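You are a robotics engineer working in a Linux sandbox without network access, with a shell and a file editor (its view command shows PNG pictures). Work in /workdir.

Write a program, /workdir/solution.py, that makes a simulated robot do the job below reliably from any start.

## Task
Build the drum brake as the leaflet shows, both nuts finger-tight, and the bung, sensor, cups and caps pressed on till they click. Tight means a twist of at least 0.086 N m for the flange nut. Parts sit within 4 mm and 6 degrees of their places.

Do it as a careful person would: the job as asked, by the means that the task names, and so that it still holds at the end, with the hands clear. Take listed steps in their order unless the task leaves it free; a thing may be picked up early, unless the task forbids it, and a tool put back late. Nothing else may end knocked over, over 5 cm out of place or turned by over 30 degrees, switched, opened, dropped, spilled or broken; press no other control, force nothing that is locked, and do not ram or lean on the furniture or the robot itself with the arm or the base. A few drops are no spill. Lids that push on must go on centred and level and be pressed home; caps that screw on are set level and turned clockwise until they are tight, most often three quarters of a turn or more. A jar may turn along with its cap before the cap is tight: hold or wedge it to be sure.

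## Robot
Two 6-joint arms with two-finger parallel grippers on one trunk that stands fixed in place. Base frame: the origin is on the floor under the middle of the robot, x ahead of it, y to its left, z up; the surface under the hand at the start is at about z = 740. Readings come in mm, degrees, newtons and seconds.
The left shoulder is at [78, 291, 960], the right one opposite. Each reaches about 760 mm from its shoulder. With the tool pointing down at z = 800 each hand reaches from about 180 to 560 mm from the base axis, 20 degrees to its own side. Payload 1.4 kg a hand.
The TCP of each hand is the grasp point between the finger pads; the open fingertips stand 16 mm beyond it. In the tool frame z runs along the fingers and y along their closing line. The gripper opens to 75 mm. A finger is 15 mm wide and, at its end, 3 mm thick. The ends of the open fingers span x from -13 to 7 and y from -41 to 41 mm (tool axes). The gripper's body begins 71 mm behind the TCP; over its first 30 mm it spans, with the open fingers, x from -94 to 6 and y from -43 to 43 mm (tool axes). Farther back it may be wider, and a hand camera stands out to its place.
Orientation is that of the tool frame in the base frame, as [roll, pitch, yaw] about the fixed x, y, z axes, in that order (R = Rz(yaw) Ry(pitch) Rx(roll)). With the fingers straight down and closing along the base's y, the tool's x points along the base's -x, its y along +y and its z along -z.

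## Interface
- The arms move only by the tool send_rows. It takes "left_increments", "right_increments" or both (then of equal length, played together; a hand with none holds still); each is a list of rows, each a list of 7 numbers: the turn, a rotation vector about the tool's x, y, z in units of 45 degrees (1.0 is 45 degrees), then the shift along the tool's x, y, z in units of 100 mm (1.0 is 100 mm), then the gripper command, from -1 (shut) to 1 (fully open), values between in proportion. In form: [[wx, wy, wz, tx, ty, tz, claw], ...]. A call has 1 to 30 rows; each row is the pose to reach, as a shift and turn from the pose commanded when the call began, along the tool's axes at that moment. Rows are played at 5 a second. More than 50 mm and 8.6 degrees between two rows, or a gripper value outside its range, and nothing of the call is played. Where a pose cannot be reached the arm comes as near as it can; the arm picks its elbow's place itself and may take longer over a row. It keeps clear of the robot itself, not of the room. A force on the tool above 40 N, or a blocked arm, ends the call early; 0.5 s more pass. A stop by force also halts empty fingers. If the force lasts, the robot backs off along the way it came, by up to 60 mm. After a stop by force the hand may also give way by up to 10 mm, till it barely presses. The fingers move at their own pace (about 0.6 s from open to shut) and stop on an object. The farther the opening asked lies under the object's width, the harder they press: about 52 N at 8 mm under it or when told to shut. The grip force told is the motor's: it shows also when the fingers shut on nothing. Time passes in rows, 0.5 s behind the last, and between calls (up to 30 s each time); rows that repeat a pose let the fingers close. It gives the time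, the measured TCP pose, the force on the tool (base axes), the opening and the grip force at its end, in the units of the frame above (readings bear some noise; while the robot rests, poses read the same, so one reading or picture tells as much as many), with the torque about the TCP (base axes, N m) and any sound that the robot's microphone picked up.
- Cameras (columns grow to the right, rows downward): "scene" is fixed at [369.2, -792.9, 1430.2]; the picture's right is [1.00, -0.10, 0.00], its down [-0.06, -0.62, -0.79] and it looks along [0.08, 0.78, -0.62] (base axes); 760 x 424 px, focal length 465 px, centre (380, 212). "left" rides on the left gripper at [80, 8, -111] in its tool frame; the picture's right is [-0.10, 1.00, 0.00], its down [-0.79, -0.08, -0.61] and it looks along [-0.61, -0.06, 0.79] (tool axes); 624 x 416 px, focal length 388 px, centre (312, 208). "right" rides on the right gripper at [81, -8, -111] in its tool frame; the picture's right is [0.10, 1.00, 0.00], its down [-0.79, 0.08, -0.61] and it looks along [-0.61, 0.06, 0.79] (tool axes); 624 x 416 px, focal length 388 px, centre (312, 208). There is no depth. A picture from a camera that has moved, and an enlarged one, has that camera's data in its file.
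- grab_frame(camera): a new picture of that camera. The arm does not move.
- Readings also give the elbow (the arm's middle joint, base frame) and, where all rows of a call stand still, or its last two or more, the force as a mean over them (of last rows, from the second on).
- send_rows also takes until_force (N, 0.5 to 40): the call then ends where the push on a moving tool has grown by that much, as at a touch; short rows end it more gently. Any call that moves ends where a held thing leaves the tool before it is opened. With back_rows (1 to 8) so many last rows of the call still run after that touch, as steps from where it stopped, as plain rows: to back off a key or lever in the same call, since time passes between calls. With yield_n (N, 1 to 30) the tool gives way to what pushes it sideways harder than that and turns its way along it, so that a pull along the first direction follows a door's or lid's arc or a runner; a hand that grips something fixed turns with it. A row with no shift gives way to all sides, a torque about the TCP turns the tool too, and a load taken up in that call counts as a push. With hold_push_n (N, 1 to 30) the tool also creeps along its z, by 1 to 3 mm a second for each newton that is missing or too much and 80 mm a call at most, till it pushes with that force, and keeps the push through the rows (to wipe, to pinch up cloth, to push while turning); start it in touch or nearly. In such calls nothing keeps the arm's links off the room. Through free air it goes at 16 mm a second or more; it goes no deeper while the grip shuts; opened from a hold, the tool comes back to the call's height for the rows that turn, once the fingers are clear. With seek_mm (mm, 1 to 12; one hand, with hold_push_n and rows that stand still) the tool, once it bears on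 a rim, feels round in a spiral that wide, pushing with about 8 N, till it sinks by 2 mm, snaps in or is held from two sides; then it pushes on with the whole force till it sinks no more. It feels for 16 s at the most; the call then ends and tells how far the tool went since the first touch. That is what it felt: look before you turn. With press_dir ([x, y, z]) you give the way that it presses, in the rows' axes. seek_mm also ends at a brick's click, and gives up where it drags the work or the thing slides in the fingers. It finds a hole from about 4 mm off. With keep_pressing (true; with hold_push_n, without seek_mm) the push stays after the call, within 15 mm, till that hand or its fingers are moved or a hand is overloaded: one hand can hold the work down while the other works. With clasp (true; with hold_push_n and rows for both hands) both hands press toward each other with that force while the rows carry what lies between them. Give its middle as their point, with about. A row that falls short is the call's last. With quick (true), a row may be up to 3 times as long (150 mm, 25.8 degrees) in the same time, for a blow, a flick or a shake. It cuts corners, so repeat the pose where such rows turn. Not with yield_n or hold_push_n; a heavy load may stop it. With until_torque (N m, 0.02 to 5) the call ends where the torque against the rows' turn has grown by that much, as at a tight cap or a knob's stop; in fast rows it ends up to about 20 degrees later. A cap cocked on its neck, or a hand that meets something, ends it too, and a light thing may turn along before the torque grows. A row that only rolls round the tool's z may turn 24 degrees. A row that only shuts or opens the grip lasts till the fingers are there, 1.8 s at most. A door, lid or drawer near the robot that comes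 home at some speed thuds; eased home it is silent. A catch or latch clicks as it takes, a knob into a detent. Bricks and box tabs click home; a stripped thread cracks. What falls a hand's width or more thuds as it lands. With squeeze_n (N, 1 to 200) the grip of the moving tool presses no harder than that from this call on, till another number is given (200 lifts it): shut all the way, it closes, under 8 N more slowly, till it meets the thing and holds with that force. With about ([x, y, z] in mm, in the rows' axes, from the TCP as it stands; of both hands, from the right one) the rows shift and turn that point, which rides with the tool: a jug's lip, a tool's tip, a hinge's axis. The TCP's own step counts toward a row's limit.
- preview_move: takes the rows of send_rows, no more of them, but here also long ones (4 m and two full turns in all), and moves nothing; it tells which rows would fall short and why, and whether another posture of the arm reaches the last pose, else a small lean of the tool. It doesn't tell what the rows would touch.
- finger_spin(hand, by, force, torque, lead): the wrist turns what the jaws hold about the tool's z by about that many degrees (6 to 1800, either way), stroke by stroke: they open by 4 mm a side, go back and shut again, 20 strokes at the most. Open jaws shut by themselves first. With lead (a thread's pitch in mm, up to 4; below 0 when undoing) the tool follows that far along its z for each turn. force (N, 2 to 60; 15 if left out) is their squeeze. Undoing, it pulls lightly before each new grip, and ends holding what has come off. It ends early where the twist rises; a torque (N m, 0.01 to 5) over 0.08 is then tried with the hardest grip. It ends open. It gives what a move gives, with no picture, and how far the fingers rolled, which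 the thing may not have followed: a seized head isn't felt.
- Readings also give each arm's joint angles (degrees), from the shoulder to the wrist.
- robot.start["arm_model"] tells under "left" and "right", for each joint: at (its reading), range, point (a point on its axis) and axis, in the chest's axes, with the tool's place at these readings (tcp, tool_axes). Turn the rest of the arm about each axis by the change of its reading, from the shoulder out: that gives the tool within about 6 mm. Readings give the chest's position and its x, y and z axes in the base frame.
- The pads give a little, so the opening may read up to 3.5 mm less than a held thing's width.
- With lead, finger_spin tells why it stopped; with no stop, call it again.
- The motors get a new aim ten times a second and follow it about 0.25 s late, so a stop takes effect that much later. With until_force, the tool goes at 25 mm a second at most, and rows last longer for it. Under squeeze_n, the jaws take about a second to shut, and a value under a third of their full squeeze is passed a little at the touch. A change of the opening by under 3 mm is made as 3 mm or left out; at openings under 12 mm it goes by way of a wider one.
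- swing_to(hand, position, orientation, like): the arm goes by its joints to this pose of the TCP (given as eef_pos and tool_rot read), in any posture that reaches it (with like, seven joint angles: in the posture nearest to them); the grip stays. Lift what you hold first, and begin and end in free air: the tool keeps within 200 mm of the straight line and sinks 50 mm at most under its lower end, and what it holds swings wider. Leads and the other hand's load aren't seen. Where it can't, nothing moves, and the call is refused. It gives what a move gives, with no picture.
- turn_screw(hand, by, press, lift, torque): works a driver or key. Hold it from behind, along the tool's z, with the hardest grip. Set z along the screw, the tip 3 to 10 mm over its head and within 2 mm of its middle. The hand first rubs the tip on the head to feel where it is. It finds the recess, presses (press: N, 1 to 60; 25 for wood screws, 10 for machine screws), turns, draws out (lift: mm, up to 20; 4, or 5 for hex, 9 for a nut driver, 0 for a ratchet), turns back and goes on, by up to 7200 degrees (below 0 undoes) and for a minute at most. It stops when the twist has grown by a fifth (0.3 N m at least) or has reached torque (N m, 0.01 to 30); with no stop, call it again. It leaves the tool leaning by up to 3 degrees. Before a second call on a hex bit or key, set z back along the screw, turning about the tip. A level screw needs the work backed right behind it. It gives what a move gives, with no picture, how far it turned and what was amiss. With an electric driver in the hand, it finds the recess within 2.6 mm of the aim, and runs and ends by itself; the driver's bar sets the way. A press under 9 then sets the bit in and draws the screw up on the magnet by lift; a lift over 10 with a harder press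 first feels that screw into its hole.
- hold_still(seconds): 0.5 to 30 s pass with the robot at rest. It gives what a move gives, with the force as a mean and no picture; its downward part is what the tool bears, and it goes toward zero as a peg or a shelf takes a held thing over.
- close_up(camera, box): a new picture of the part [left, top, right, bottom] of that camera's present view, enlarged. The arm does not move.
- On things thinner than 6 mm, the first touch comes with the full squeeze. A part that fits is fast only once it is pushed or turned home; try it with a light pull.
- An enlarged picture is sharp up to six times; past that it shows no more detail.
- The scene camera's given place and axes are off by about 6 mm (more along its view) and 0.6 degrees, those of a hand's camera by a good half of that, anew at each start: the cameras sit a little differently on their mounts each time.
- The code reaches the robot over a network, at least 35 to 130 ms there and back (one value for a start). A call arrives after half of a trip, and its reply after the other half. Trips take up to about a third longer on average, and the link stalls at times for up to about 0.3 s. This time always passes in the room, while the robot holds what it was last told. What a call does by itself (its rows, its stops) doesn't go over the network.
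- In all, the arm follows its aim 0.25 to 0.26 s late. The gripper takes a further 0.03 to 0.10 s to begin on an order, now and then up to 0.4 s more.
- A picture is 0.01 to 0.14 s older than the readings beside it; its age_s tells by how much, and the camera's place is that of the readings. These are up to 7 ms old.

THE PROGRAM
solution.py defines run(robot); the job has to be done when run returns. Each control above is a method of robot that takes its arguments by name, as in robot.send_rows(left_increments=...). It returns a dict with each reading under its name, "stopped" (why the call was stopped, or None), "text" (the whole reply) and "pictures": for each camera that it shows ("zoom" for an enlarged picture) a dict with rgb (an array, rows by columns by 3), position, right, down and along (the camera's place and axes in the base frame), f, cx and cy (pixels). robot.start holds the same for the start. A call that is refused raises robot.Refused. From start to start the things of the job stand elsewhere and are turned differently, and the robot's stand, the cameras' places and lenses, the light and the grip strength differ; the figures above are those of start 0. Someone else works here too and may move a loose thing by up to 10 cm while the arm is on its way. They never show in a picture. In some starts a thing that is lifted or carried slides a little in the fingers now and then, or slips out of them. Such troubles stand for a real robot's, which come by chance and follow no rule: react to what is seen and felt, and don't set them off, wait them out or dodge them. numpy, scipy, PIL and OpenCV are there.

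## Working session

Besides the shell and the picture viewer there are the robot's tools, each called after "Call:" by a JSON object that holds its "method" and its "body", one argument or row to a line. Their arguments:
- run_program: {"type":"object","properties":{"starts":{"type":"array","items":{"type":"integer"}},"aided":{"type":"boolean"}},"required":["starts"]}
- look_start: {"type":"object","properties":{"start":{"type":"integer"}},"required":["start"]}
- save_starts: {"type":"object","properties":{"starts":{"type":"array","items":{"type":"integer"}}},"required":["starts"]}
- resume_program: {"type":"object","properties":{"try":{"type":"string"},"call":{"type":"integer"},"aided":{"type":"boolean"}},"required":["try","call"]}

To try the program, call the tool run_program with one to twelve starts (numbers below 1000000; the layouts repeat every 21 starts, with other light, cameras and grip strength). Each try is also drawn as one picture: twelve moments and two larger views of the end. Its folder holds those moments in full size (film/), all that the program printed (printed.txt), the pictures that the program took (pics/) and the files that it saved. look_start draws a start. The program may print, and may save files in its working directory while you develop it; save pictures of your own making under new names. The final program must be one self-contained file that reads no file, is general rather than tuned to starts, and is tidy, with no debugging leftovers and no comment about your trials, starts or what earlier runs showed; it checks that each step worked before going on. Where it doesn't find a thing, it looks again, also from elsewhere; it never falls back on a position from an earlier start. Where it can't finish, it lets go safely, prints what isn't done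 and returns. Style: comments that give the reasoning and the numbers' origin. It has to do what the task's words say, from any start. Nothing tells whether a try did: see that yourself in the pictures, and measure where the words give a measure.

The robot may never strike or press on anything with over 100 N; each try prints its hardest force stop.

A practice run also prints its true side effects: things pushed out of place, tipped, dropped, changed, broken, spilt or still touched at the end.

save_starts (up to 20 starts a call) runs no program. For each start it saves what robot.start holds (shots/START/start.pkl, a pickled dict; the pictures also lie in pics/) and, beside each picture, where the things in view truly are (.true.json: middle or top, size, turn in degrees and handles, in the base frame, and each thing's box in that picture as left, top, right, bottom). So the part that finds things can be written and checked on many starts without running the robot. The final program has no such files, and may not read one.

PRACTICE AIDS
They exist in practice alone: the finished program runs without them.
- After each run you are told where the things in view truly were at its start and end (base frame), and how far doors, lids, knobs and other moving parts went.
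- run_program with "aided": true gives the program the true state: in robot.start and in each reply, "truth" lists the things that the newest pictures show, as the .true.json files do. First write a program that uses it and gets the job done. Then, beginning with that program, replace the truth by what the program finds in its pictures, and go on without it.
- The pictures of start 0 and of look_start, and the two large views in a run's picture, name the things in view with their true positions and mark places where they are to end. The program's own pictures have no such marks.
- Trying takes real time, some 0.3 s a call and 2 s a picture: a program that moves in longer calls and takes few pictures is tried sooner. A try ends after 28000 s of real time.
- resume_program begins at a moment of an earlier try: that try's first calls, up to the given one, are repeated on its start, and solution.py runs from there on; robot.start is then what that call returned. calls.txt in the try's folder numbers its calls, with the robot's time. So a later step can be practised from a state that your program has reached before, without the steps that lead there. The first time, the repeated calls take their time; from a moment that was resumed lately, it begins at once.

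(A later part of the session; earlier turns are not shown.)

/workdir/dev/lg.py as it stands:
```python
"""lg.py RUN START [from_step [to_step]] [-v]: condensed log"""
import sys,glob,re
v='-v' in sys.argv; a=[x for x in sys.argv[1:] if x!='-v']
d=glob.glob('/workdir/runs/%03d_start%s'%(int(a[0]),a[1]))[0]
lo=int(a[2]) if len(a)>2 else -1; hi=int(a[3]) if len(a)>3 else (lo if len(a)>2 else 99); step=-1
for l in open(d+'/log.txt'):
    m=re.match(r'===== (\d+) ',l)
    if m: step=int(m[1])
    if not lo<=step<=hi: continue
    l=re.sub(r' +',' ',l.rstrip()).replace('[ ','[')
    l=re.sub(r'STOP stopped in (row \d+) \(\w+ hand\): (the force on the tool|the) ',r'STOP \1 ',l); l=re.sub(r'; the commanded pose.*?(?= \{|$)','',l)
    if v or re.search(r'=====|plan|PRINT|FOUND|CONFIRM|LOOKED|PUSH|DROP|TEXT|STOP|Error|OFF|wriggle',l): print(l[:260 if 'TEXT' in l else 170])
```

Call:
{"method": "run_program", "body": {
  "starts": [1,2,3,13,16,18,19,14]
}}

```text
start 1: the program ran to its end; ended at 1512 s after 849 calls; force stops 0; side effects: none; picture: runs/035_start1/film.png
truly, at the start (base frame, mm): wheel cylinder middle [398.0, 240.0, 757.0], turned -89.0 degrees; anchor block middle [471.0, 382.0, 749.0], turned -110.0 degrees; anchor cover plate middle [540.0, 403.0, 754.0], turned -92.0 degrees; leading brake shoe middle [524.0, 176.0, 756.0], turned -84.0 degrees; green hold-down spring middle [559.0, -255.0, 747.0], turned -66.0 degrees; trailing brake shoe middle [510.0, -89.0, 756.0], turned -107.0 degrees; green hold-down spring middle [615.0, -249.0, 747.0], turned -63.0 degrees; handbrake lever middle [689.0, 399.0, 760.0], turned -2.0 degrees; adjuster pawl middle [655.0, 402.0, 760.0], turned -2.0 degrees; adjuster strut middle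 [592.0, 401.0, 757.0], turned -92.0 degrees; red return spring middle [757.0, -275.0, 746.0], turned -87.0 degrees; blue return spring middle [689.0, -283.0, 746.0], turned -99.0 degrees; spring cup middle [443.0, -276.0, 744.0], turned -62.0 degrees; teal pivot cap middle [465.0, -218.0, 745.0], turned -80.0 degrees; flange nut middle [344.0, 105.0, 746.0], turned -68.0 degrees; spring cup middle [545.0, -330.0, 744.0], turned -73.0 degrees
truly, at the end (base frame, mm): wheel cylinder middle [607.0, 40.0, 785.0], turned 90.0 degrees; anchor block middle [457.0, 40.0, 777.0], turned 90.0 degrees; anchor cover plate middle [457.0, 40.0, 788.0], turned -90.0 degrees; leading brake shoe middle [533.0, 103.0, 784.0], turned -89.0 degrees; trailing brake shoe middle [533.0, -22.0, 784.0], turned -90.0 degrees; green hold-down spring middle [534.0, -42.0, 793.0], turned 27.0 degrees; handbrake lever middle [540.0, -12.0, 793.0], turned -90.0 degrees; adjuster pawl middle [567.0, 88.0, 793.0], turned -90.0 degrees; adjuster strut middle [565.0, 41.0, 793.0], turned -90.0 degrees; red return spring middle [584.0, 40.0, 795.0], turned -90.0 degrees; blue return spring middle [480.0, 40.0, 792.0], turned -90.0 degrees; spring cup middle [535.0, 119.0, 805.0], turned -48.0 degrees; teal pivot cap middle [584.0, -20.0, 797.0], turned -34.0 degrees; flange nut middle [457.0, 55.0, 795.0], turned -51.0 degrees; spring cup middle [535.0, -39.0, 805.0], turned 109.0 degrees; teal pivot cap middle [584.0, 101.0, 797.0], turned 49.0 degrees
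The brake is built.

start 2: the program ran to its end; ended at 1451 s after 834 calls; force stops 0; side effects: none; picture: runs/035_start2/film.png
truly, at the start (base frame, mm): wheel cylinder middle [340.0, 223.0, 757.0], turned -111.0 degrees; anchor block middle [413.0, 352.0, 749.0], turned -61.0 degrees; anchor cover plate middle [565.0, 380.0, 754.0], turned -71.0 degrees; leading brake shoe middle [534.0, 201.0, 756.0], turned -110.0 degrees; green hold-down spring middle [429.0, -129.0, 747.0], turned -71.0 degrees; trailing brake shoe middle [553.0, -117.0, 756.0], turned -119.0 degrees; green hold-down spring middle [391.0, -278.0, 747.0], turned -100.0 degrees; handbrake lever middle [705.0, 429.0, 760.0], turned 19.0 degrees; adjuster pawl middle [673.0, 420.0, 760.0], turned 19.0 degrees; adjuster strut middle [614.0, 397.0, 757.0], turned -71.0 degrees; red return spring middle [650.0, -323.0, 746.0], turned -62.0 degrees; blue return spring middle [567.0, -264.0, 746.0], turned -83.0 degrees; spring cup middle [418.0, -215.0, 744.0], turned -88.0 degrees; teal pivot cap middle [364.0, -69.0, 745.0], turned -99.0 degrees; flange nut middle [316.0, 4.0, 746.0], turned -82.0 degrees; spring cup middle [464.0, -324.0, 744.0], turned -59.0 degrees
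truly, at the end (base frame, mm): wheel cylinder middle [607.0, 40.0, 785.0], turned -89.0 degrees; anchor block middle [457.0, 40.0, 777.0], turned -90.0 degrees; anchor cover plate middle [456.0, 40.0, 788.0], turned -90.0 degrees; leading brake shoe middle [532.0, 102.0, 784.0], turned -90.0 degrees; green hold-down spring middle [535.0, 121.0, 793.0], turned -113.0 degrees; trailing brake shoe middle [533.0, -23.0, 784.0], turned -90.0 degrees; green hold-down spring middle [536.0, -43.0, 793.0], turned -10.0 degrees; handbrake lever middle [539.0, -13.0, 793.0], turned -90.0 degrees; adjuster pawl middle [566.0, 86.0, 793.0], turned -90.0 degrees; adjuster strut middle [564.0, 40.0, 793.0], turned -89.0 degrees; red return spring middle [584.0, 39.0, 795.0], turned 90.0 degrees; blue return spring middle [478.0, 38.0, 792.0], turned -90.0 degrees; spring cup middle [535.0, 119.0, 805.0], turned -86.0 degrees; teal pivot cap middle [584.0, -21.0, 797.0], turned -85.0 degrees; flange nut middle [457.0, 55.0, 795.0], turned -49.0 degrees; spring cup middle [535.0, -39.0, 805.0], turned 169.0 degrees
handbrake lever: it doesn't go onto its seat
The brake is built.

start 3: the program ran to its end; ended at 1673 s after 846 calls; force stops 0; side effects: none; picture: runs/035_start3/film.png
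truly, at the start (base frame, mm): wheel cylinder middle [344.0, 241.0, 757.0], turned -102.0 degrees; anchor block middle [333.0, 346.0, 749.0], turned -57.0 degrees; anchor cover plate middle [456.0, 365.0, 754.0], turned -88.0 degrees; leading brake shoe middle [555.0, 181.0, 756.0], turned -124.0 degrees; green hold-down spring middle [545.0, -263.0, 747.0], turned -109.0 degrees; trailing brake shoe middle [506.0, -134.0, 756.0], turned -77.0 degrees; green hold-down spring middle [531.0, -357.0, 747.0], turned -101.0 degrees; handbrake lever middle [605.0, 371.0, 760.0], turned 2.0 degrees; adjuster pawl middle [571.0, 372.0, 760.0], turned 2.0 degrees; adjuster strut middle [508.0, 367.0, 757.0], turned -88.0 degrees; red return spring middle [725.0, -254.0, 746.0], turned -84.0 degrees; blue return spring middle [660.0, -261.0, 746.0], turned -123.0 degrees; spring cup middle [391.0, -289.0, 744.0], turned -114.0 degrees; teal pivot cap middle [318.0, -113.0, 745.0], turned -88.0 degrees; flange nut middle [338.0, -10.0, 746.0], turned -100.0 degrees; spring cup middle [435.0, -294.0, 744.0], turned -60.0 degrees
truly, at the end (base frame, mm): wheel cylinder middle [607.0, 40.0, 785.0], turned 90.0 degrees; leading brake shoe middle [533.0, 103.0, 784.0], turned -91.0 degrees; green hold-down spring middle [533.0, -41.0, 793.0], turned -32.0 degrees; trailing brake shoe middle [532.0, -22.0, 784.0], turned -89.0 degrees; handbrake lever middle [537.0, -11.0, 793.0], turned -89.0 degrees; adjuster pawl middle [567.0, 87.0, 793.0], turned -91.0 degrees; adjuster strut middle [563.0, 40.0, 793.0], turned -91.0 degrees; red return spring middle [583.0, 40.0, 795.0], turned -91.0 degrees; spring cup middle [535.0, -39.0, 805.0], turned 157.0 degrees; teal pivot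 cap middle [584.0, 100.0, 797.0], turned 3.0 degrees; spring cup middle [535.0, 119.0, 805.0], turned -42.0 degrees; teal pivot cap middle [582.0, -19.0, 797.0], turned -20.0 degrees; ribbed parts rest middle [538.0, 368.0, 746.0], turned -88.0 degrees
trailing shoe: it has slipped out of the fingers
handbrake lever: it didn't stay on its seat
The brake is built.

start 13: the program ran to its end; ended at 1394 s after 749 calls; force stops 0; side effects: none; picture: runs/035_start13/film.png
truly, at the start (base frame, mm): wheel cylinder middle [415.0, 206.0, 757.0], turned -104.0 degrees; anchor block middle [456.0, 345.0, 749.0], turned -105.0 degrees; anchor cover plate middle [538.0, 390.0, 754.0], turned -85.0 degrees; leading brake shoe middle [553.0, 189.0, 756.0], turned -94.0 degrees; green hold-down spring middle [486.0, -260.0, 747.0], turned -118.0 degrees; trailing brake shoe middle [594.0, -111.0, 756.0], turned -61.0 degrees; green hold-down spring middle [576.0, -368.0, 747.0], turned -87.0 degrees; handbrake lever middle [686.0, 403.0, 760.0], turned 5.0 degrees; adjuster pawl middle [652.0, 402.0, 760.0], turned 5.0 degrees; adjuster strut middle [590.0, 395.0, 757.0], turned -85.0 degrees; red return spring middle [643.0, -324.0, 746.0], turned -92.0 degrees; blue return spring middle [578.0, -266.0, 746.0], turned -59.0 degrees; spring cup middle [481.0, -216.0, 744.0], turned -96.0 degrees; teal pivot cap middle [472.0, -111.0, 745.0], turned -61.0 degrees; flange nut middle [395.0, 54.0, 746.0], turned -117.0 degrees; spring cup middle [444.0, -349.0, 744.0], turned -73.0 degrees
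truly, at the end (base frame, mm): wheel cylinder middle [607.0, 40.0, 785.0], turned -90.0 degrees; anchor block middle [457.0, 40.0, 777.0], turned 90.0 degrees; anchor cover plate middle [457.0, 40.0, 788.0], turned -90.0 degrees; leading brake shoe middle [533.0, 102.0, 784.0], turned -90.0 degrees; trailing brake shoe middle [533.0, -23.0, 784.0], turned -90.0 degrees; green hold-down spring middle [535.0, -41.0, 793.0], turned -2.0 degrees; handbrake lever middle [540.0, -12.0, 793.0], turned -90.0 degrees; adjuster pawl middle [567.0, 86.0, 793.0], turned -90.0 degrees; adjuster strut middle [564.0, 40.0, 793.0], turned -90.0 degrees; red return spring middle [583.0, 40.0, 795.0], turned 90.0 degrees; blue return spring middle [480.0, 39.0, 792.0], turned -91.0 degrees; spring cup middle [535.0, 119.0, 805.0], turned -94.0 degrees; teal pivot cap middle [584.0, -21.0, 797.0], turned -76.0 degrees; flange nut middle [457.0, 25.0, 795.0], turned -114.0 degrees; spring cup middle [535.0, -39.0, 805.0], turned 169.0 degrees; teal pivot cap middle [584.0, 99.0, 797.0], turned 9.0 degrees
The brake is built.

start 16: the program ran to its end; ended at 1560 s after 686 calls; force stops 2, the hardest at 50 N; side effects: none; picture: runs/035_start16/film.png
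truly, at the start (base frame, mm): wheel cylinder middle [441.0, 170.0, 757.0], turned -91.0 degrees; anchor block middle [354.0, 328.0, 749.0], turned -67.0 degrees; anchor cover plate middle [445.0, 377.0, 754.0], turned -99.0 degrees; leading brake shoe middle [571.0, 160.0, 756.0], turned -107.0 degrees; green hold-down spring middle [397.0, -269.0, 747.0], turned -114.0 degrees; trailing brake shoe middle [511.0, -116.0, 756.0], turned -72.0 degrees; green hold-down spring middle [548.0, -284.0, 747.0], turned -124.0 degrees; handbrake lever middle [592.0, 353.0, 760.0], turned -9.0 degrees; adjuster pawl middle [559.0, 360.0, 760.0], turned -9.0 degrees; adjuster strut middle [496.0, 368.0, 757.0], turned -99.0 degrees; red return spring middle [759.0, -254.0, 746.0], turned -117.0 degrees; blue return spring middle [594.0, -322.0, 746.0], turned -99.0 degrees; spring cup middle [341.0, -256.0, 744.0], turned -102.0 degrees; teal pivot cap middle [327.0, -133.0, 745.0], turned -111.0 degrees; flange nut middle [347.0, 157.0, 746.0], turned -119.0 degrees; spring cup middle [392.0, -360.0, 744.0], turned -61.0 degrees
truly, at the end (base frame, mm): wheel cylinder middle [607.0, 40.0, 785.0], turned -90.0 degrees; anchor block middle [457.0, 40.0, 777.0], turned -90.0 degrees; anchor cover plate middle [457.0, 39.0, 788.0], turned 89.0 degrees; leading brake shoe middle [533.0, 103.0, 784.0], turned -90.0 degrees; green hold-down spring middle [534.0, 122.0, 793.0], turned -113.0 degrees; trailing brake shoe middle [533.0, -23.0, 784.0], turned -90.0 degrees; green hold-down spring middle [554.0, -37.0, 793.0], turned -35.0 degrees; handbrake lever middle [592.0, 353.0, 760.0], turned -9.0 degrees; red return spring middle [759.0, -254.0, 746.0], turned -117.0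 degrees; blue return spring middle [594.0, -322.0, 746.0], turned -99.0 degrees; spring cup middle [341.0, -256.0, 744.0], turned -102.0 degrees; teal pivot cap middle [327.0, -133.0, 745.0], turned -111.0 degrees; flange nut middle [457.0, 55.0, 795.0], turned -113.0 degrees; spring cup middle [392.0, -360.0, 744.0], turned -61.0 degrees; teal pivot cap middle [459.0, -207.0, 745.0], turned -64.0 degrees; flange nut middle [457.0, 25.0, 795.0], turned -113.0 degrees
hold-down spring: there is no way to take it
hold-down spring: there is no way to take it
hold-down spring: there is no way to take it
hold-down spring: there is no way to take it
hold-down spring: there is no way to take it
hold-down spring: there is no way to take it
hold-down spring: there is no way to take it
hold-down spring: there is no way to take it
hold-down spring: there is no way to take it
hold-down spring: there is no way to take it
hold-down spring: there is no way to take it
hold-down spring: there is no way to take it
hold-down spring: there is no way to take it
Stopped: the hold-down spring couldn't be fitted.
Not fitted: hold-down spring, spring cup, spring cup, pawl, handbrake lever, strut, red spring, blue spring, pivot cap, pivot cap.

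start 18: the program ran to its end; ended at 1631 s after 866 calls; force stops 0; side effects: none; picture: runs/035_start18/film.png
truly, at the start (base frame, mm): wheel cylinder middle [390.0, 238.0, 757.0], turned -119.0 degrees; anchor block middle [434.0, 340.0, 749.0], turned -76.0 degrees; anchor cover plate middle [547.0, 375.0, 754.0], turned -80.0 degrees; leading brake shoe middle [558.0, 189.0, 756.0], turned -92.0 degrees; green hold-down spring middle [485.0, -238.0, 747.0], turned -79.0 degrees; trailing brake shoe middle [526.0, -142.0, 756.0], turned -76.0 degrees; green hold-down spring middle [508.0, -313.0, 747.0], turned -77.0 degrees; handbrake lever middle [693.0, 401.0, 760.0], turned 10.0 degrees; adjuster pawl middle [660.0, 397.0, 760.0], turned 10.0 degrees; adjuster strut middle [598.0, 384.0, 757.0], turned -80.0 degrees; red return spring middle [615.0, -321.0, 746.0], turned -89.0 degrees; blue return spring middle [556.0, -276.0, 746.0], turned -79.0 degrees; spring cup middle [429.0, -240.0, 744.0], turned -125.0 degrees; teal pivot cap middle [326.0, -30.0, 745.0], turned -100.0 degrees; flange nut middle [322.0, 25.0, 746.0], turned -113.0 degrees; spring cup middle [455.0, -307.0, 744.0], turned -107.0 degrees
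truly, at the end (base frame, mm): wheel cylinder middle [607.0, 40.0, 785.0], turned -90.0 degrees; leading brake shoe middle [532.0, 102.0, 784.0], turned -90.0 degrees; green hold-down spring middle [537.0, -42.0, 793.0], turned -6.0 degrees; trailing brake shoe middle [533.0, -22.0, 784.0], turned -90.0 degrees; handbrake lever middle [540.0, -12.0, 793.0], turned -91.0 degrees; adjuster strut middle [564.0, 40.0, 793.0], turned -89.0 degrees; red return spring middle [583.0, 39.0, 795.0], turned -88.0 degrees; spring cup middle [535.0, -39.0, 805.0], turned 133.0 degrees; teal pivot cap middle [584.0, -20.0, 797.0], turned -86.0 degrees; ribbed parts rest middle [628.0, 389.0, 746.0], turned -80.0 degrees
flange nut: it isn't where it was seen
hold-down spring: the fingers didn't get hold of it
handbrake lever: it has slipped out of the fingers
The brake is built.

start 19: the program ran to its end; ended at 1554 s after 883 calls; force stops 0; side effects: none; picture: runs/035_start19/film.png
truly, at the start (base frame, mm): wheel cylinder middle [361.0, 245.0, 757.0], turned -99.0 degrees; anchor block middle [415.0, 338.0, 749.0], turned -94.0 degrees; anchor cover plate middle [486.0, 455.0, 754.0], turned -115.0 degrees; leading brake shoe middle [555.0, 206.0, 756.0], turned -85.0 degrees; green hold-down spring middle [469.0, -275.0, 747.0], turned -99.0 degrees; trailing brake shoe middle [499.0, -182.0, 756.0], turned -94.0 degrees; green hold-down spring middle [612.0, -366.0, 747.0], turned -70.0 degrees; handbrake lever middle [621.0, 393.0, 760.0], turned -25.0 degrees; adjuster pawl middle [591.0, 409.0, 760.0], turned -25.0 degrees; adjuster strut middle [533.0, 433.0, 757.0], turned -115.0 degrees; red return spring middle [619.0, -229.0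, 746.0], turned -92.0 degrees; blue return spring middle [565.0, -301.0, 746.0], turned -95.0 degrees; spring cup middle [381.0, -281.0, 744.0], turned -81.0 degrees; teal pivot cap middle [433.0, -27.0, 745.0], turned -57.0 degrees; flange nut middle [363.0, 9.0, 746.0], turned -91.0 degrees; spring cup middle [426.0, -259.0, 744.0], turned -128.0 degrees
truly, at the end (base frame, mm): wheel cylinder middle [607.0, 40.0, 785.0], turned 90.0 degrees; trailing brake shoe middle [532.0, -22.0, 784.0], turned -90.0 degrees; green hold-down spring middle [535.0, -40.0, 793.0], turned 39.0 degrees; handbrake lever middle [539.0, -12.0, 793.0], turned -91.0 degrees; adjuster strut middle [564.0, 40.0, 793.0], turned -90.0 degrees; red return spring middle [585.0, 39.0, 795.0], turned 90.0 degrees; teal pivot cap middle [583.0, -20.0, 797.0], turned 3.0 degrees; spring cup middle [535.0, -39.0, 805.0], turned 128.0 degrees; ribbed parts rest middle [561.0, 420.0, 746.0], turned -115.0 degrees
The brake is built.

start 14: the program ran to its end; ended at 1494 s after 879 calls; force stops 1, the hardest at 40 N; side effects: none; picture: runs/035_start14/film.png
truly, at the start (base frame, mm): wheel cylinder middle [407.0, 170.0, 757.0], turned -105.0 degrees; anchor block middle [357.0, 337.0, 749.0], turned -127.0 degrees; anchor cover plate middle [450.0, 384.0, 754.0], turned -78.0 degrees; leading brake shoe middle [560.0, 181.0, 756.0], turned -117.0 degrees; green hold-down spring middle [466.0, -185.0, 747.0], turned -97.0 degrees; trailing brake shoe middle [527.0, -114.0, 756.0], turned -84.0 degrees; green hold-down spring middle [593.0, -356.0, 747.0], turned -115.0 degrees; handbrake lever middle [596.0, 415.0, 760.0], turned 12.0 degrees; adjuster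 pawl middle [562.0, 410.0, 760.0], turned 12.0 degrees; adjuster strut middle [501.0, 394.0, 757.0], turned -78.0 degrees; red return spring middle [652.0, -297.0, 746.0], turned -106.0 degrees; blue return spring middle [585.0, -230.0, 746.0], turned -66.0 degrees; spring cup middle [381.0, -267.0, 744.0], turned -85.0 degrees; teal pivot cap middle [324.0, -104.0, 745.0], turned -103.0 degrees; flange nut middle [424.0, 94.0, 746.0], turned -113.0 degrees; spring cup middle [331.0, -257.0, 744.0], turned -118.0 degrees
truly, at the end (base frame, mm): wheel cylinder middle [607.0, 40.0, 785.0], turned -90.0 degrees; anchor block middle [457.0, 40.0, 777.0], turned 90.0 degrees; anchor cover plate middle [457.0, 40.0, 788.0], turned -90.0 degrees; leading brake shoe middle [533.0, 103.0, 784.0], turned -90.0 degrees; green hold-down spring middle [536.0, 120.0, 793.0], turned -110.0 degrees; trailing brake shoe middle [533.0, -23.0, 784.0], turned -90.0 degrees; green hold-down spring middle [535.0, -42.0, 793.0], turned -25.0 degrees; handbrake lever middle [539.0, -13.0, 793.0], turned -90.0 degrees; adjuster pawl middle [567.0, 87.0, 793.0], turned -89.0 degrees; adjuster strut middle [564.0, 40.0, 793.0], turned -90.0 degrees; red return spring middle [585.0, 39.0, 795.0], turned 90.0 degrees; blue return spring middle [479.0, 41.0, 792.0], turned -90.0 degrees; spring cup middle [535.0, 119.0, 805.0], turned 129.0 degrees; teal pivot cap middle [584.0, 100.0, 797.0], turned -74.0 degrees; flange nut middle [457.0, 25.0, 795.0], turned -175.0 degrees; spring cup middle [535.0, -39.0, 805.0], turned 137.0 degrees
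strut: it isn't where it was seen
The brake is built.
```

```bash
cd /workdir/dev; ls; wc -l src/*; python3 lg.py 35 16 10 10 -v | head -120
```

```text
ba0.py
build.py
c6.py
chk.py
ck.py
d1.py
d2.py
d3.py
d4.py
d5.py
d6.py
d7.py
d8.py
d9.py
ds.py
dv.py
e1.py
e2.py
e3.py
e4.py
e5.py
e6.py
ed.py
f1.py
f2.py
fitdev.py
fnd.py
geo.py
j1.py
j2.py
j3.py
j4.py
j5.py
k1.py
k2.py
k3.py
k4.py
k5.py
l1.py
lg.py
m_fix.py
m_shoe.py
m_shoe2.py
m_small.py
m_spr.py
m_tray.py
mk.sh
opt.py
ov.py
p1.py
p2.py
p3.py
p4.py
p5.py
p6.py
plt.py
pm.py
rec.py
replay.py
rj.py
rk.py
rm.py
rp.py
s1.py
sol.py
src
src_bak30
src_bak32
st.py
st2.py
sv.py
sw.py
t.py
t1.py
t2.py
u.py
w1.py
w2.py
w3.py
w4.py
x1.py
x2.py
x3.py
xlib.py
   218 src/10_geo.py
   222 src/20_parts.py
   280 src/30_vision.py
   341 src/40_arm.py
   240 src/50_scene.py
   158 src/55_find.py
   227 src/60_plan.py
   370 src/70_job.py
  2056 total
===== 10 hold-down spring
plan hold-down spring [532.5 -295.8 739.2] 0 0 right cost 2.5 lean 20 w17 in 0 out 0 (array([20.0, -0.2, -0.5]), array([9.4, 17.6, 60.9])) (36.6, 24.6)
544 travel l by [-239.6 268.1 77.6] miss [1.3 -1.1 1.0] 0.7 f[1.5 1.3 0.7] w28.6
545 travel r by [230.0 80.6 -118.3] miss [0.4 -0.9 1.9] 0.4 f[0.9 -1.4 0.4] w36.3
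 see hold-down q0.73 moved [-1.1 -9.3 0.3 -0.3 -0.2 0.4]
547 glide r by [5.7 -8.1 -34.3] miss [0.8 -0.4 -0.3] 0.3 f[-2.0 -0.2 0.2] w36.3
 see hold-down q0.71 moved [-0.4 1.4 -0.2 -0.0 -0.2 1.8]
549 glide r by [-0.9 1.3 0.1] miss [0.2 -0.5 -1.1] 0.2 f[-1.1 -0.2 0.3] w36.3
550 glide r by [-0.4 0.8 -13.6] miss [0.6 0.0 2.3] 0.1 f[-0.3 -0.1 1.0] w36.3 {'until_force': 9.0}
551 glide r by [-0.5 -0.0 -2.3] miss [0.1 0.0 -0.3] 0.1 f[0.9 0.3 0.3] w36.3
552 send r [526.3 -303.1 762.4] r3 tw-0.02 f[-0.6 0.5 0.3] w15.5
553 glide r by [0.0 0.0 40.0] miss [-1.6 0.1 -3.2] 0.2 f[0.7 -0.2 -0.8] w15.5 {'until_force': 20.0}
 see hold-down q0.64 moved [1.9 0.3 -0.7 -0.4 1.1 0.0]
555 travel r by [1.3 244.0 50.0] miss [4.6 -1.9 0.8] 0.9 f[-5.3 -2.9 -0.4] w15.5
 see backing pl q0.61 moved [1.1 0.2 -0.1 0.1 0.2 -0.2]
 see hold-down q0.77
 OFF [3.9 -1.9 39.9 0.3 -0.7 -0.5]
557 glide r by [-3.9 1.9 -12.9] miss [-3.8 -1.5 -3.0] 1.2 f[3.8 2.2 0.6] w15.5
 see backing pl q0.71 moved [-1.8 0.7 -0.1 0.1 0.4 0.2]
 see hold-down q0.66
 OFF [-3.1 -1.8 23.8 -0.3 -0.1 -0.2]
559 wriggle r by [3.1 1.7 -5.8] miss [-1.2 0.3 0.5] 0.4 f[2.7 2.4 0.4] w15.5
 see backing pl q0.73
 see hold-down q0.69
 OFF [-1.5 0.7 17.7 -0.2 -0.4 -0.2]
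561 glide r by [1.5 -0.8 -13.7] miss [0.8 1.3 2.2] 0.1 f[-3.6 -2.4 0.1] w15.5 {'until_force': 12}
562 wriggle r by [-0.8 -1.4 -6.2] miss [0.9 0.8 2.1] 0.1 f[-1.2 -0.1 0.5] w15.5
 see backing pl q0.65 moved [-2.3 -0.1 -1.9 -0.2 0.4 0.2]
 see hold-down q0.72 moved [0.7 -2.2 -1.9 -1.0 -6.8 -0.7]
 OFF [3.5 -1.5 2.1 6.9 -2.0 0.0]
564 wriggle r by [-2.4 4.8 -1.7] miss [20.9 8.1 20.1] 7.1 f[-4.8 -3.1 -1.5] w15.5 STOP row 7 passed its limit at 50 N (the readings are from after the
 see backing pl q0.10
 see hold-down q0.71 moved [-1.1 6.2 3.8 1.4 -1.5 0.6]
 OFF [22.3 16.4 24.0 4.8 -4.8 0.7]
566 send r [542.8 -44.1 802.9] r61 tw0.04 f[-3.3 -4.8 9.8] w15.5 {'hold_push_n': 8, 'seek_mm': 5} TEXT the right tool went since the first touch: [-0.3, 0.6, 0.5]
PRINT seek f[-3.3 -4.8 9.8] w15.5 {'hold_push_n': 8, 'seek_mm': 5} TEXT the right tool went since the first touch: [-0.3, 0.6, 0.5]
 see backing pl q0.68 moved [-4.7 0.1 -3.8 -0.2 0.7 0.3]
 see hold-down q0.72 moved [0.0 1.2 -1.1 0.1 0.2 0.3]
 OFF [23.8 19.8 -3.1 5.1 -9.6 0.1]
568 wriggle r by [-20.4 -17.2 4.2] miss [15.0 13.8 -4.3] 5.0 f[0.1 -1.9 0.5] w15.5
 see backing pl q0.55 moved [-2.9 4.5 0.2 0.5 0.3 0.6]
 see hold-down q0.63
 OFF [18.2 11.4 -3.6 2.4 -3.9 0.1]
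 see backing pl q0.67
 see hold-down q0.66
 OFF [18.1 11.1 -3.5 2.2 -4.0 -0.3]
571 send r [547.9 -51.9 808.1] r61 tw-0.06 f[0.4 -2.1 1.8] w23.9
572 glide r by [0.0 0.0 45.0] miss [-22.4 -10.9 -27.3] 5.8 f[-5.3 -2.8 -2.0] w24.6 STOP row 6 passed its limit at 40 N (the readings are from after the
 see backing pl q0.48 moved [9.3 3.0 -0.8 0.5 -1.8 0.2]
 see hold-down q0.69 moved [1.0 -4.0 -3.6 -5.1 7.3 1.0]
 OFF [19.6 7.5 -3.7 -2.9 3.3 -0.4]
574 travel r by [-16.5 27.1 76.2] miss [1.4 -1.1 4.5] 1.1 f[-1.8 -0.3 -0.7] w24.6
 see backing pl q0.65 moved [-1.2 -3.0 0.6 -0.5 0.1 -0.2]
 see hold-down q0.71 moved [-1.3 -5.3 4.5 -0.4 0.1 -3.7]
 OFF [19.0 2.2 0.8 -3.3 3.4 0.0]
576 travel r by [26.3 -61.9 -1.1] miss [3.3 1.1 7.4] 1.7 f[-3.4 -0.1 -1.1] w24.6
 see backing pl q0.66 moved [0.1 0.8 0.8 0.1 -0.0 -0.0]
 see hold-down q0.83 moved [0.9 0.5 -0.2 5.1 -6.0 0.4]
 OFF [19.8 2.7 0.5 1.4 -2.9 0.4]
CONFIRM hold-down spring True [545.4 -50.9 793.9] -4 3
plan hold-down spring [545.8 -50.7 786.9] -4 3 NONE None
PRINT 577 hold-down spring: there is no way to take it
578 travel r by [-35.6 16.2 -16.7] miss [2.5 -0.2 4.5] 1.3 f[4.2 2.3 0.8] w24.6
 see backing pl q0.67 moved [4.0 -1.9 1.0 -0.1 -0.5 -0.3]
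FOUND hold-down spring [546.8 -50.0 791.5] -3 4 score 0.72 rough
583 travel r by [3.8 39.0 5.9] miss [-0.3 0.3 3.5] 0.9 f[3.2 3.6 0.8] w24.6
 see backing pl q0.67 moved [0.4 -2.3 0.3 -0.3 -0.0 -0.2]
 see hold-down q0.75 moved [-0.2 -0.9 0.8 -1.2 0.1 3.6]
 OFF [21.0 2.7 -1.0 0.4 -3.6 0.3]
585 travel r by [29.9 -58.8 -4.4] miss [3.2 1.4 7.9] 1.6 f[-3.8 -1.2 -1.3] w24.6
 see backing pl q0.66 moved [-0.6 1.7 0.1 0.2 0.1 0.1]
 see hold-down q0.79 moved [-1.2 -0.1 1.3 0.4 0.8 0.1]
 OFF [19.8 2.5 0.3 0.8 -2.7 0.5]
CONFIRM hold-down spring True [545.4 -50.9 793.7] 1 3
LOOKED for hold-down spring True calls 9 cpu 19
plan hold-down spring [545.8 -50.8 786.7] 1 3 NONE None
PRINT 586 hold-down spring: there is no way to take it
587 travel r by [-37.0 16.5 -16.2] miss [3.2 -0.1 8.0] 1.9 f[-3.9 -2.3 -1.0] w24.6
 see backing pl q0.68 moved [2.9 -1.1 0.3 -0.1 -0.3 -0.3]
FOUND hold-down spring [547.0 -49.7 791.9] -1 4 score 0.73 rough
592 travel r by [2.6 39.9 2.2] miss [0.1 -0.8 4.5] 0.8 f[1.6 1.7 1.5] w24.6
 see backing pl q0.68 moved [-1.5 -1.9 -1.1 -0.3 0.3 -0.1]
 see hold-down q0.75 moved [-0.2 -1.2 0.5 -1.4 -1.8 2.7]
 OFF [21.2 2.7 -1.0 0.3 -5.6 0.3]
594 travel r by [28.2 -57.5 -6.9] miss [2.4 1.9 6.3] 1.5 f[1.3 0.6 1.3] w24.6
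 see backing pl q0.64 moved [-1.8 2.1 1.0 0.2 0.1 0.2]
 see hold-down q0.83 moved [-1.1 -0.1 1.2 0.6 1.2 -0.8]
 OFF [20.1 2.6 0.2 0.8 -4.4 0.4]
CONFIRM hold-down spring True [545.6 -50.9 793.5] 1 4
LOOKED for hold-down spring True calls 9 cpu 18
plan hold-down spring [546.1 -50.8 786.6] 1 4 NONE None
PRINT 595 hold-down spring: there is no way to take it
596 travel r by [-36.7 16.3 -14.0] miss [3.9 0.4 5.5] 1.9 f[0.4 1.0 0.2] w24.6
 see backing pl q0.68 moved [2.3 -1.5 -0.1 -0.1 -0.2 -0.2]
FOUND hold-down spring [548.1 -49.1 791.2] -2 4 score 0.72 rough
601 travel r by [2.5 39.6 3.7] miss [2.4 -0.7 5.2] 1.1 f[-1.2 -1.1 -0.3] w24.6
 see backing pl q0.71 moved [-1.7 -1.4 -1.5 -0.2 0.3 0.0]
 see hold-down q0.68 moved [-0.1 -1.9 -2.1 -3.7 -1.2 1.9]
 OFF [22.3 2.7 -4.4 -2.2 -5.0 -0.5]
603 travel r by [26.1 -57.6 -10.8] miss [4.1 1.4 7.5] 1.6 f[-3.8 -1.0 -1.4] w24.6
 see backing pl q0.67 moved [-0.3 1.2 0.4 0.1 -0.0 0.2]
 see hold-down q0.72 moved [-1.8 0.0 2.0 2.0 1.6 1.4]
 OFF [20.4 2.7 -2.5 -0.2 -3.3 -0.0]
CONFIRM hold-down spring True [546.0 -50.5 790.9] 2 3
LOOKED for hold-down spring True calls 9 cpu 20
plan hold-down spring [546.4 -50.6 783.9] 2 3 NONE None
PRINT 604 hold-down spring: there is no way to take it
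605 travel r by [-50.2 10.1 -15.9] miss [1.0 -0.2 3.9] 0.9 f[3.2 1.4 0.4] w24.6
 see backing pl q0.66 moved [-0.2 -1.2 -0.9 -0.1 0.1 -0.0]
FOUND hold-down spring [547.1 -49.7 791.1] -2 4 score 0.70 rough
610 travel r by [14.7 45.7 8.4] miss [1.8 0.8 7.0] 1.2 f[1.7 0.8 0.6] w24.6
 see backing pl q0.70 moved [-0.1 -0.3 0.8 -0.0 -0.0 -0.1]
 see hold-down q0.78 moved [-0.9 -1.1 2.6 0.7 -8.5 1.6]
 OFF [21.1 2.8 0.4 2.7 -12.5 -0.0]
612 travel r by [26.1 -58.1 -5.7] miss [3.4 2.0 7.1] 1.5 f[-3.6 -0.6 -0.1] w24.6
 see backing pl q0.66 moved [-1.2 2.0 -0.1 0.2 0.1 0.2]
 see hold-down q0.71 moved [0.7 0.2 -0.6 0.2 0.2 0.4]
 OFF [21.7 2.9 -0.2 2.9 -12.3 0.3]
CONFIRM hold-down spring True [546.3 -50.7 793.0] -0 12
LOOKED for hold-down spring True calls 9 cpu 18
```

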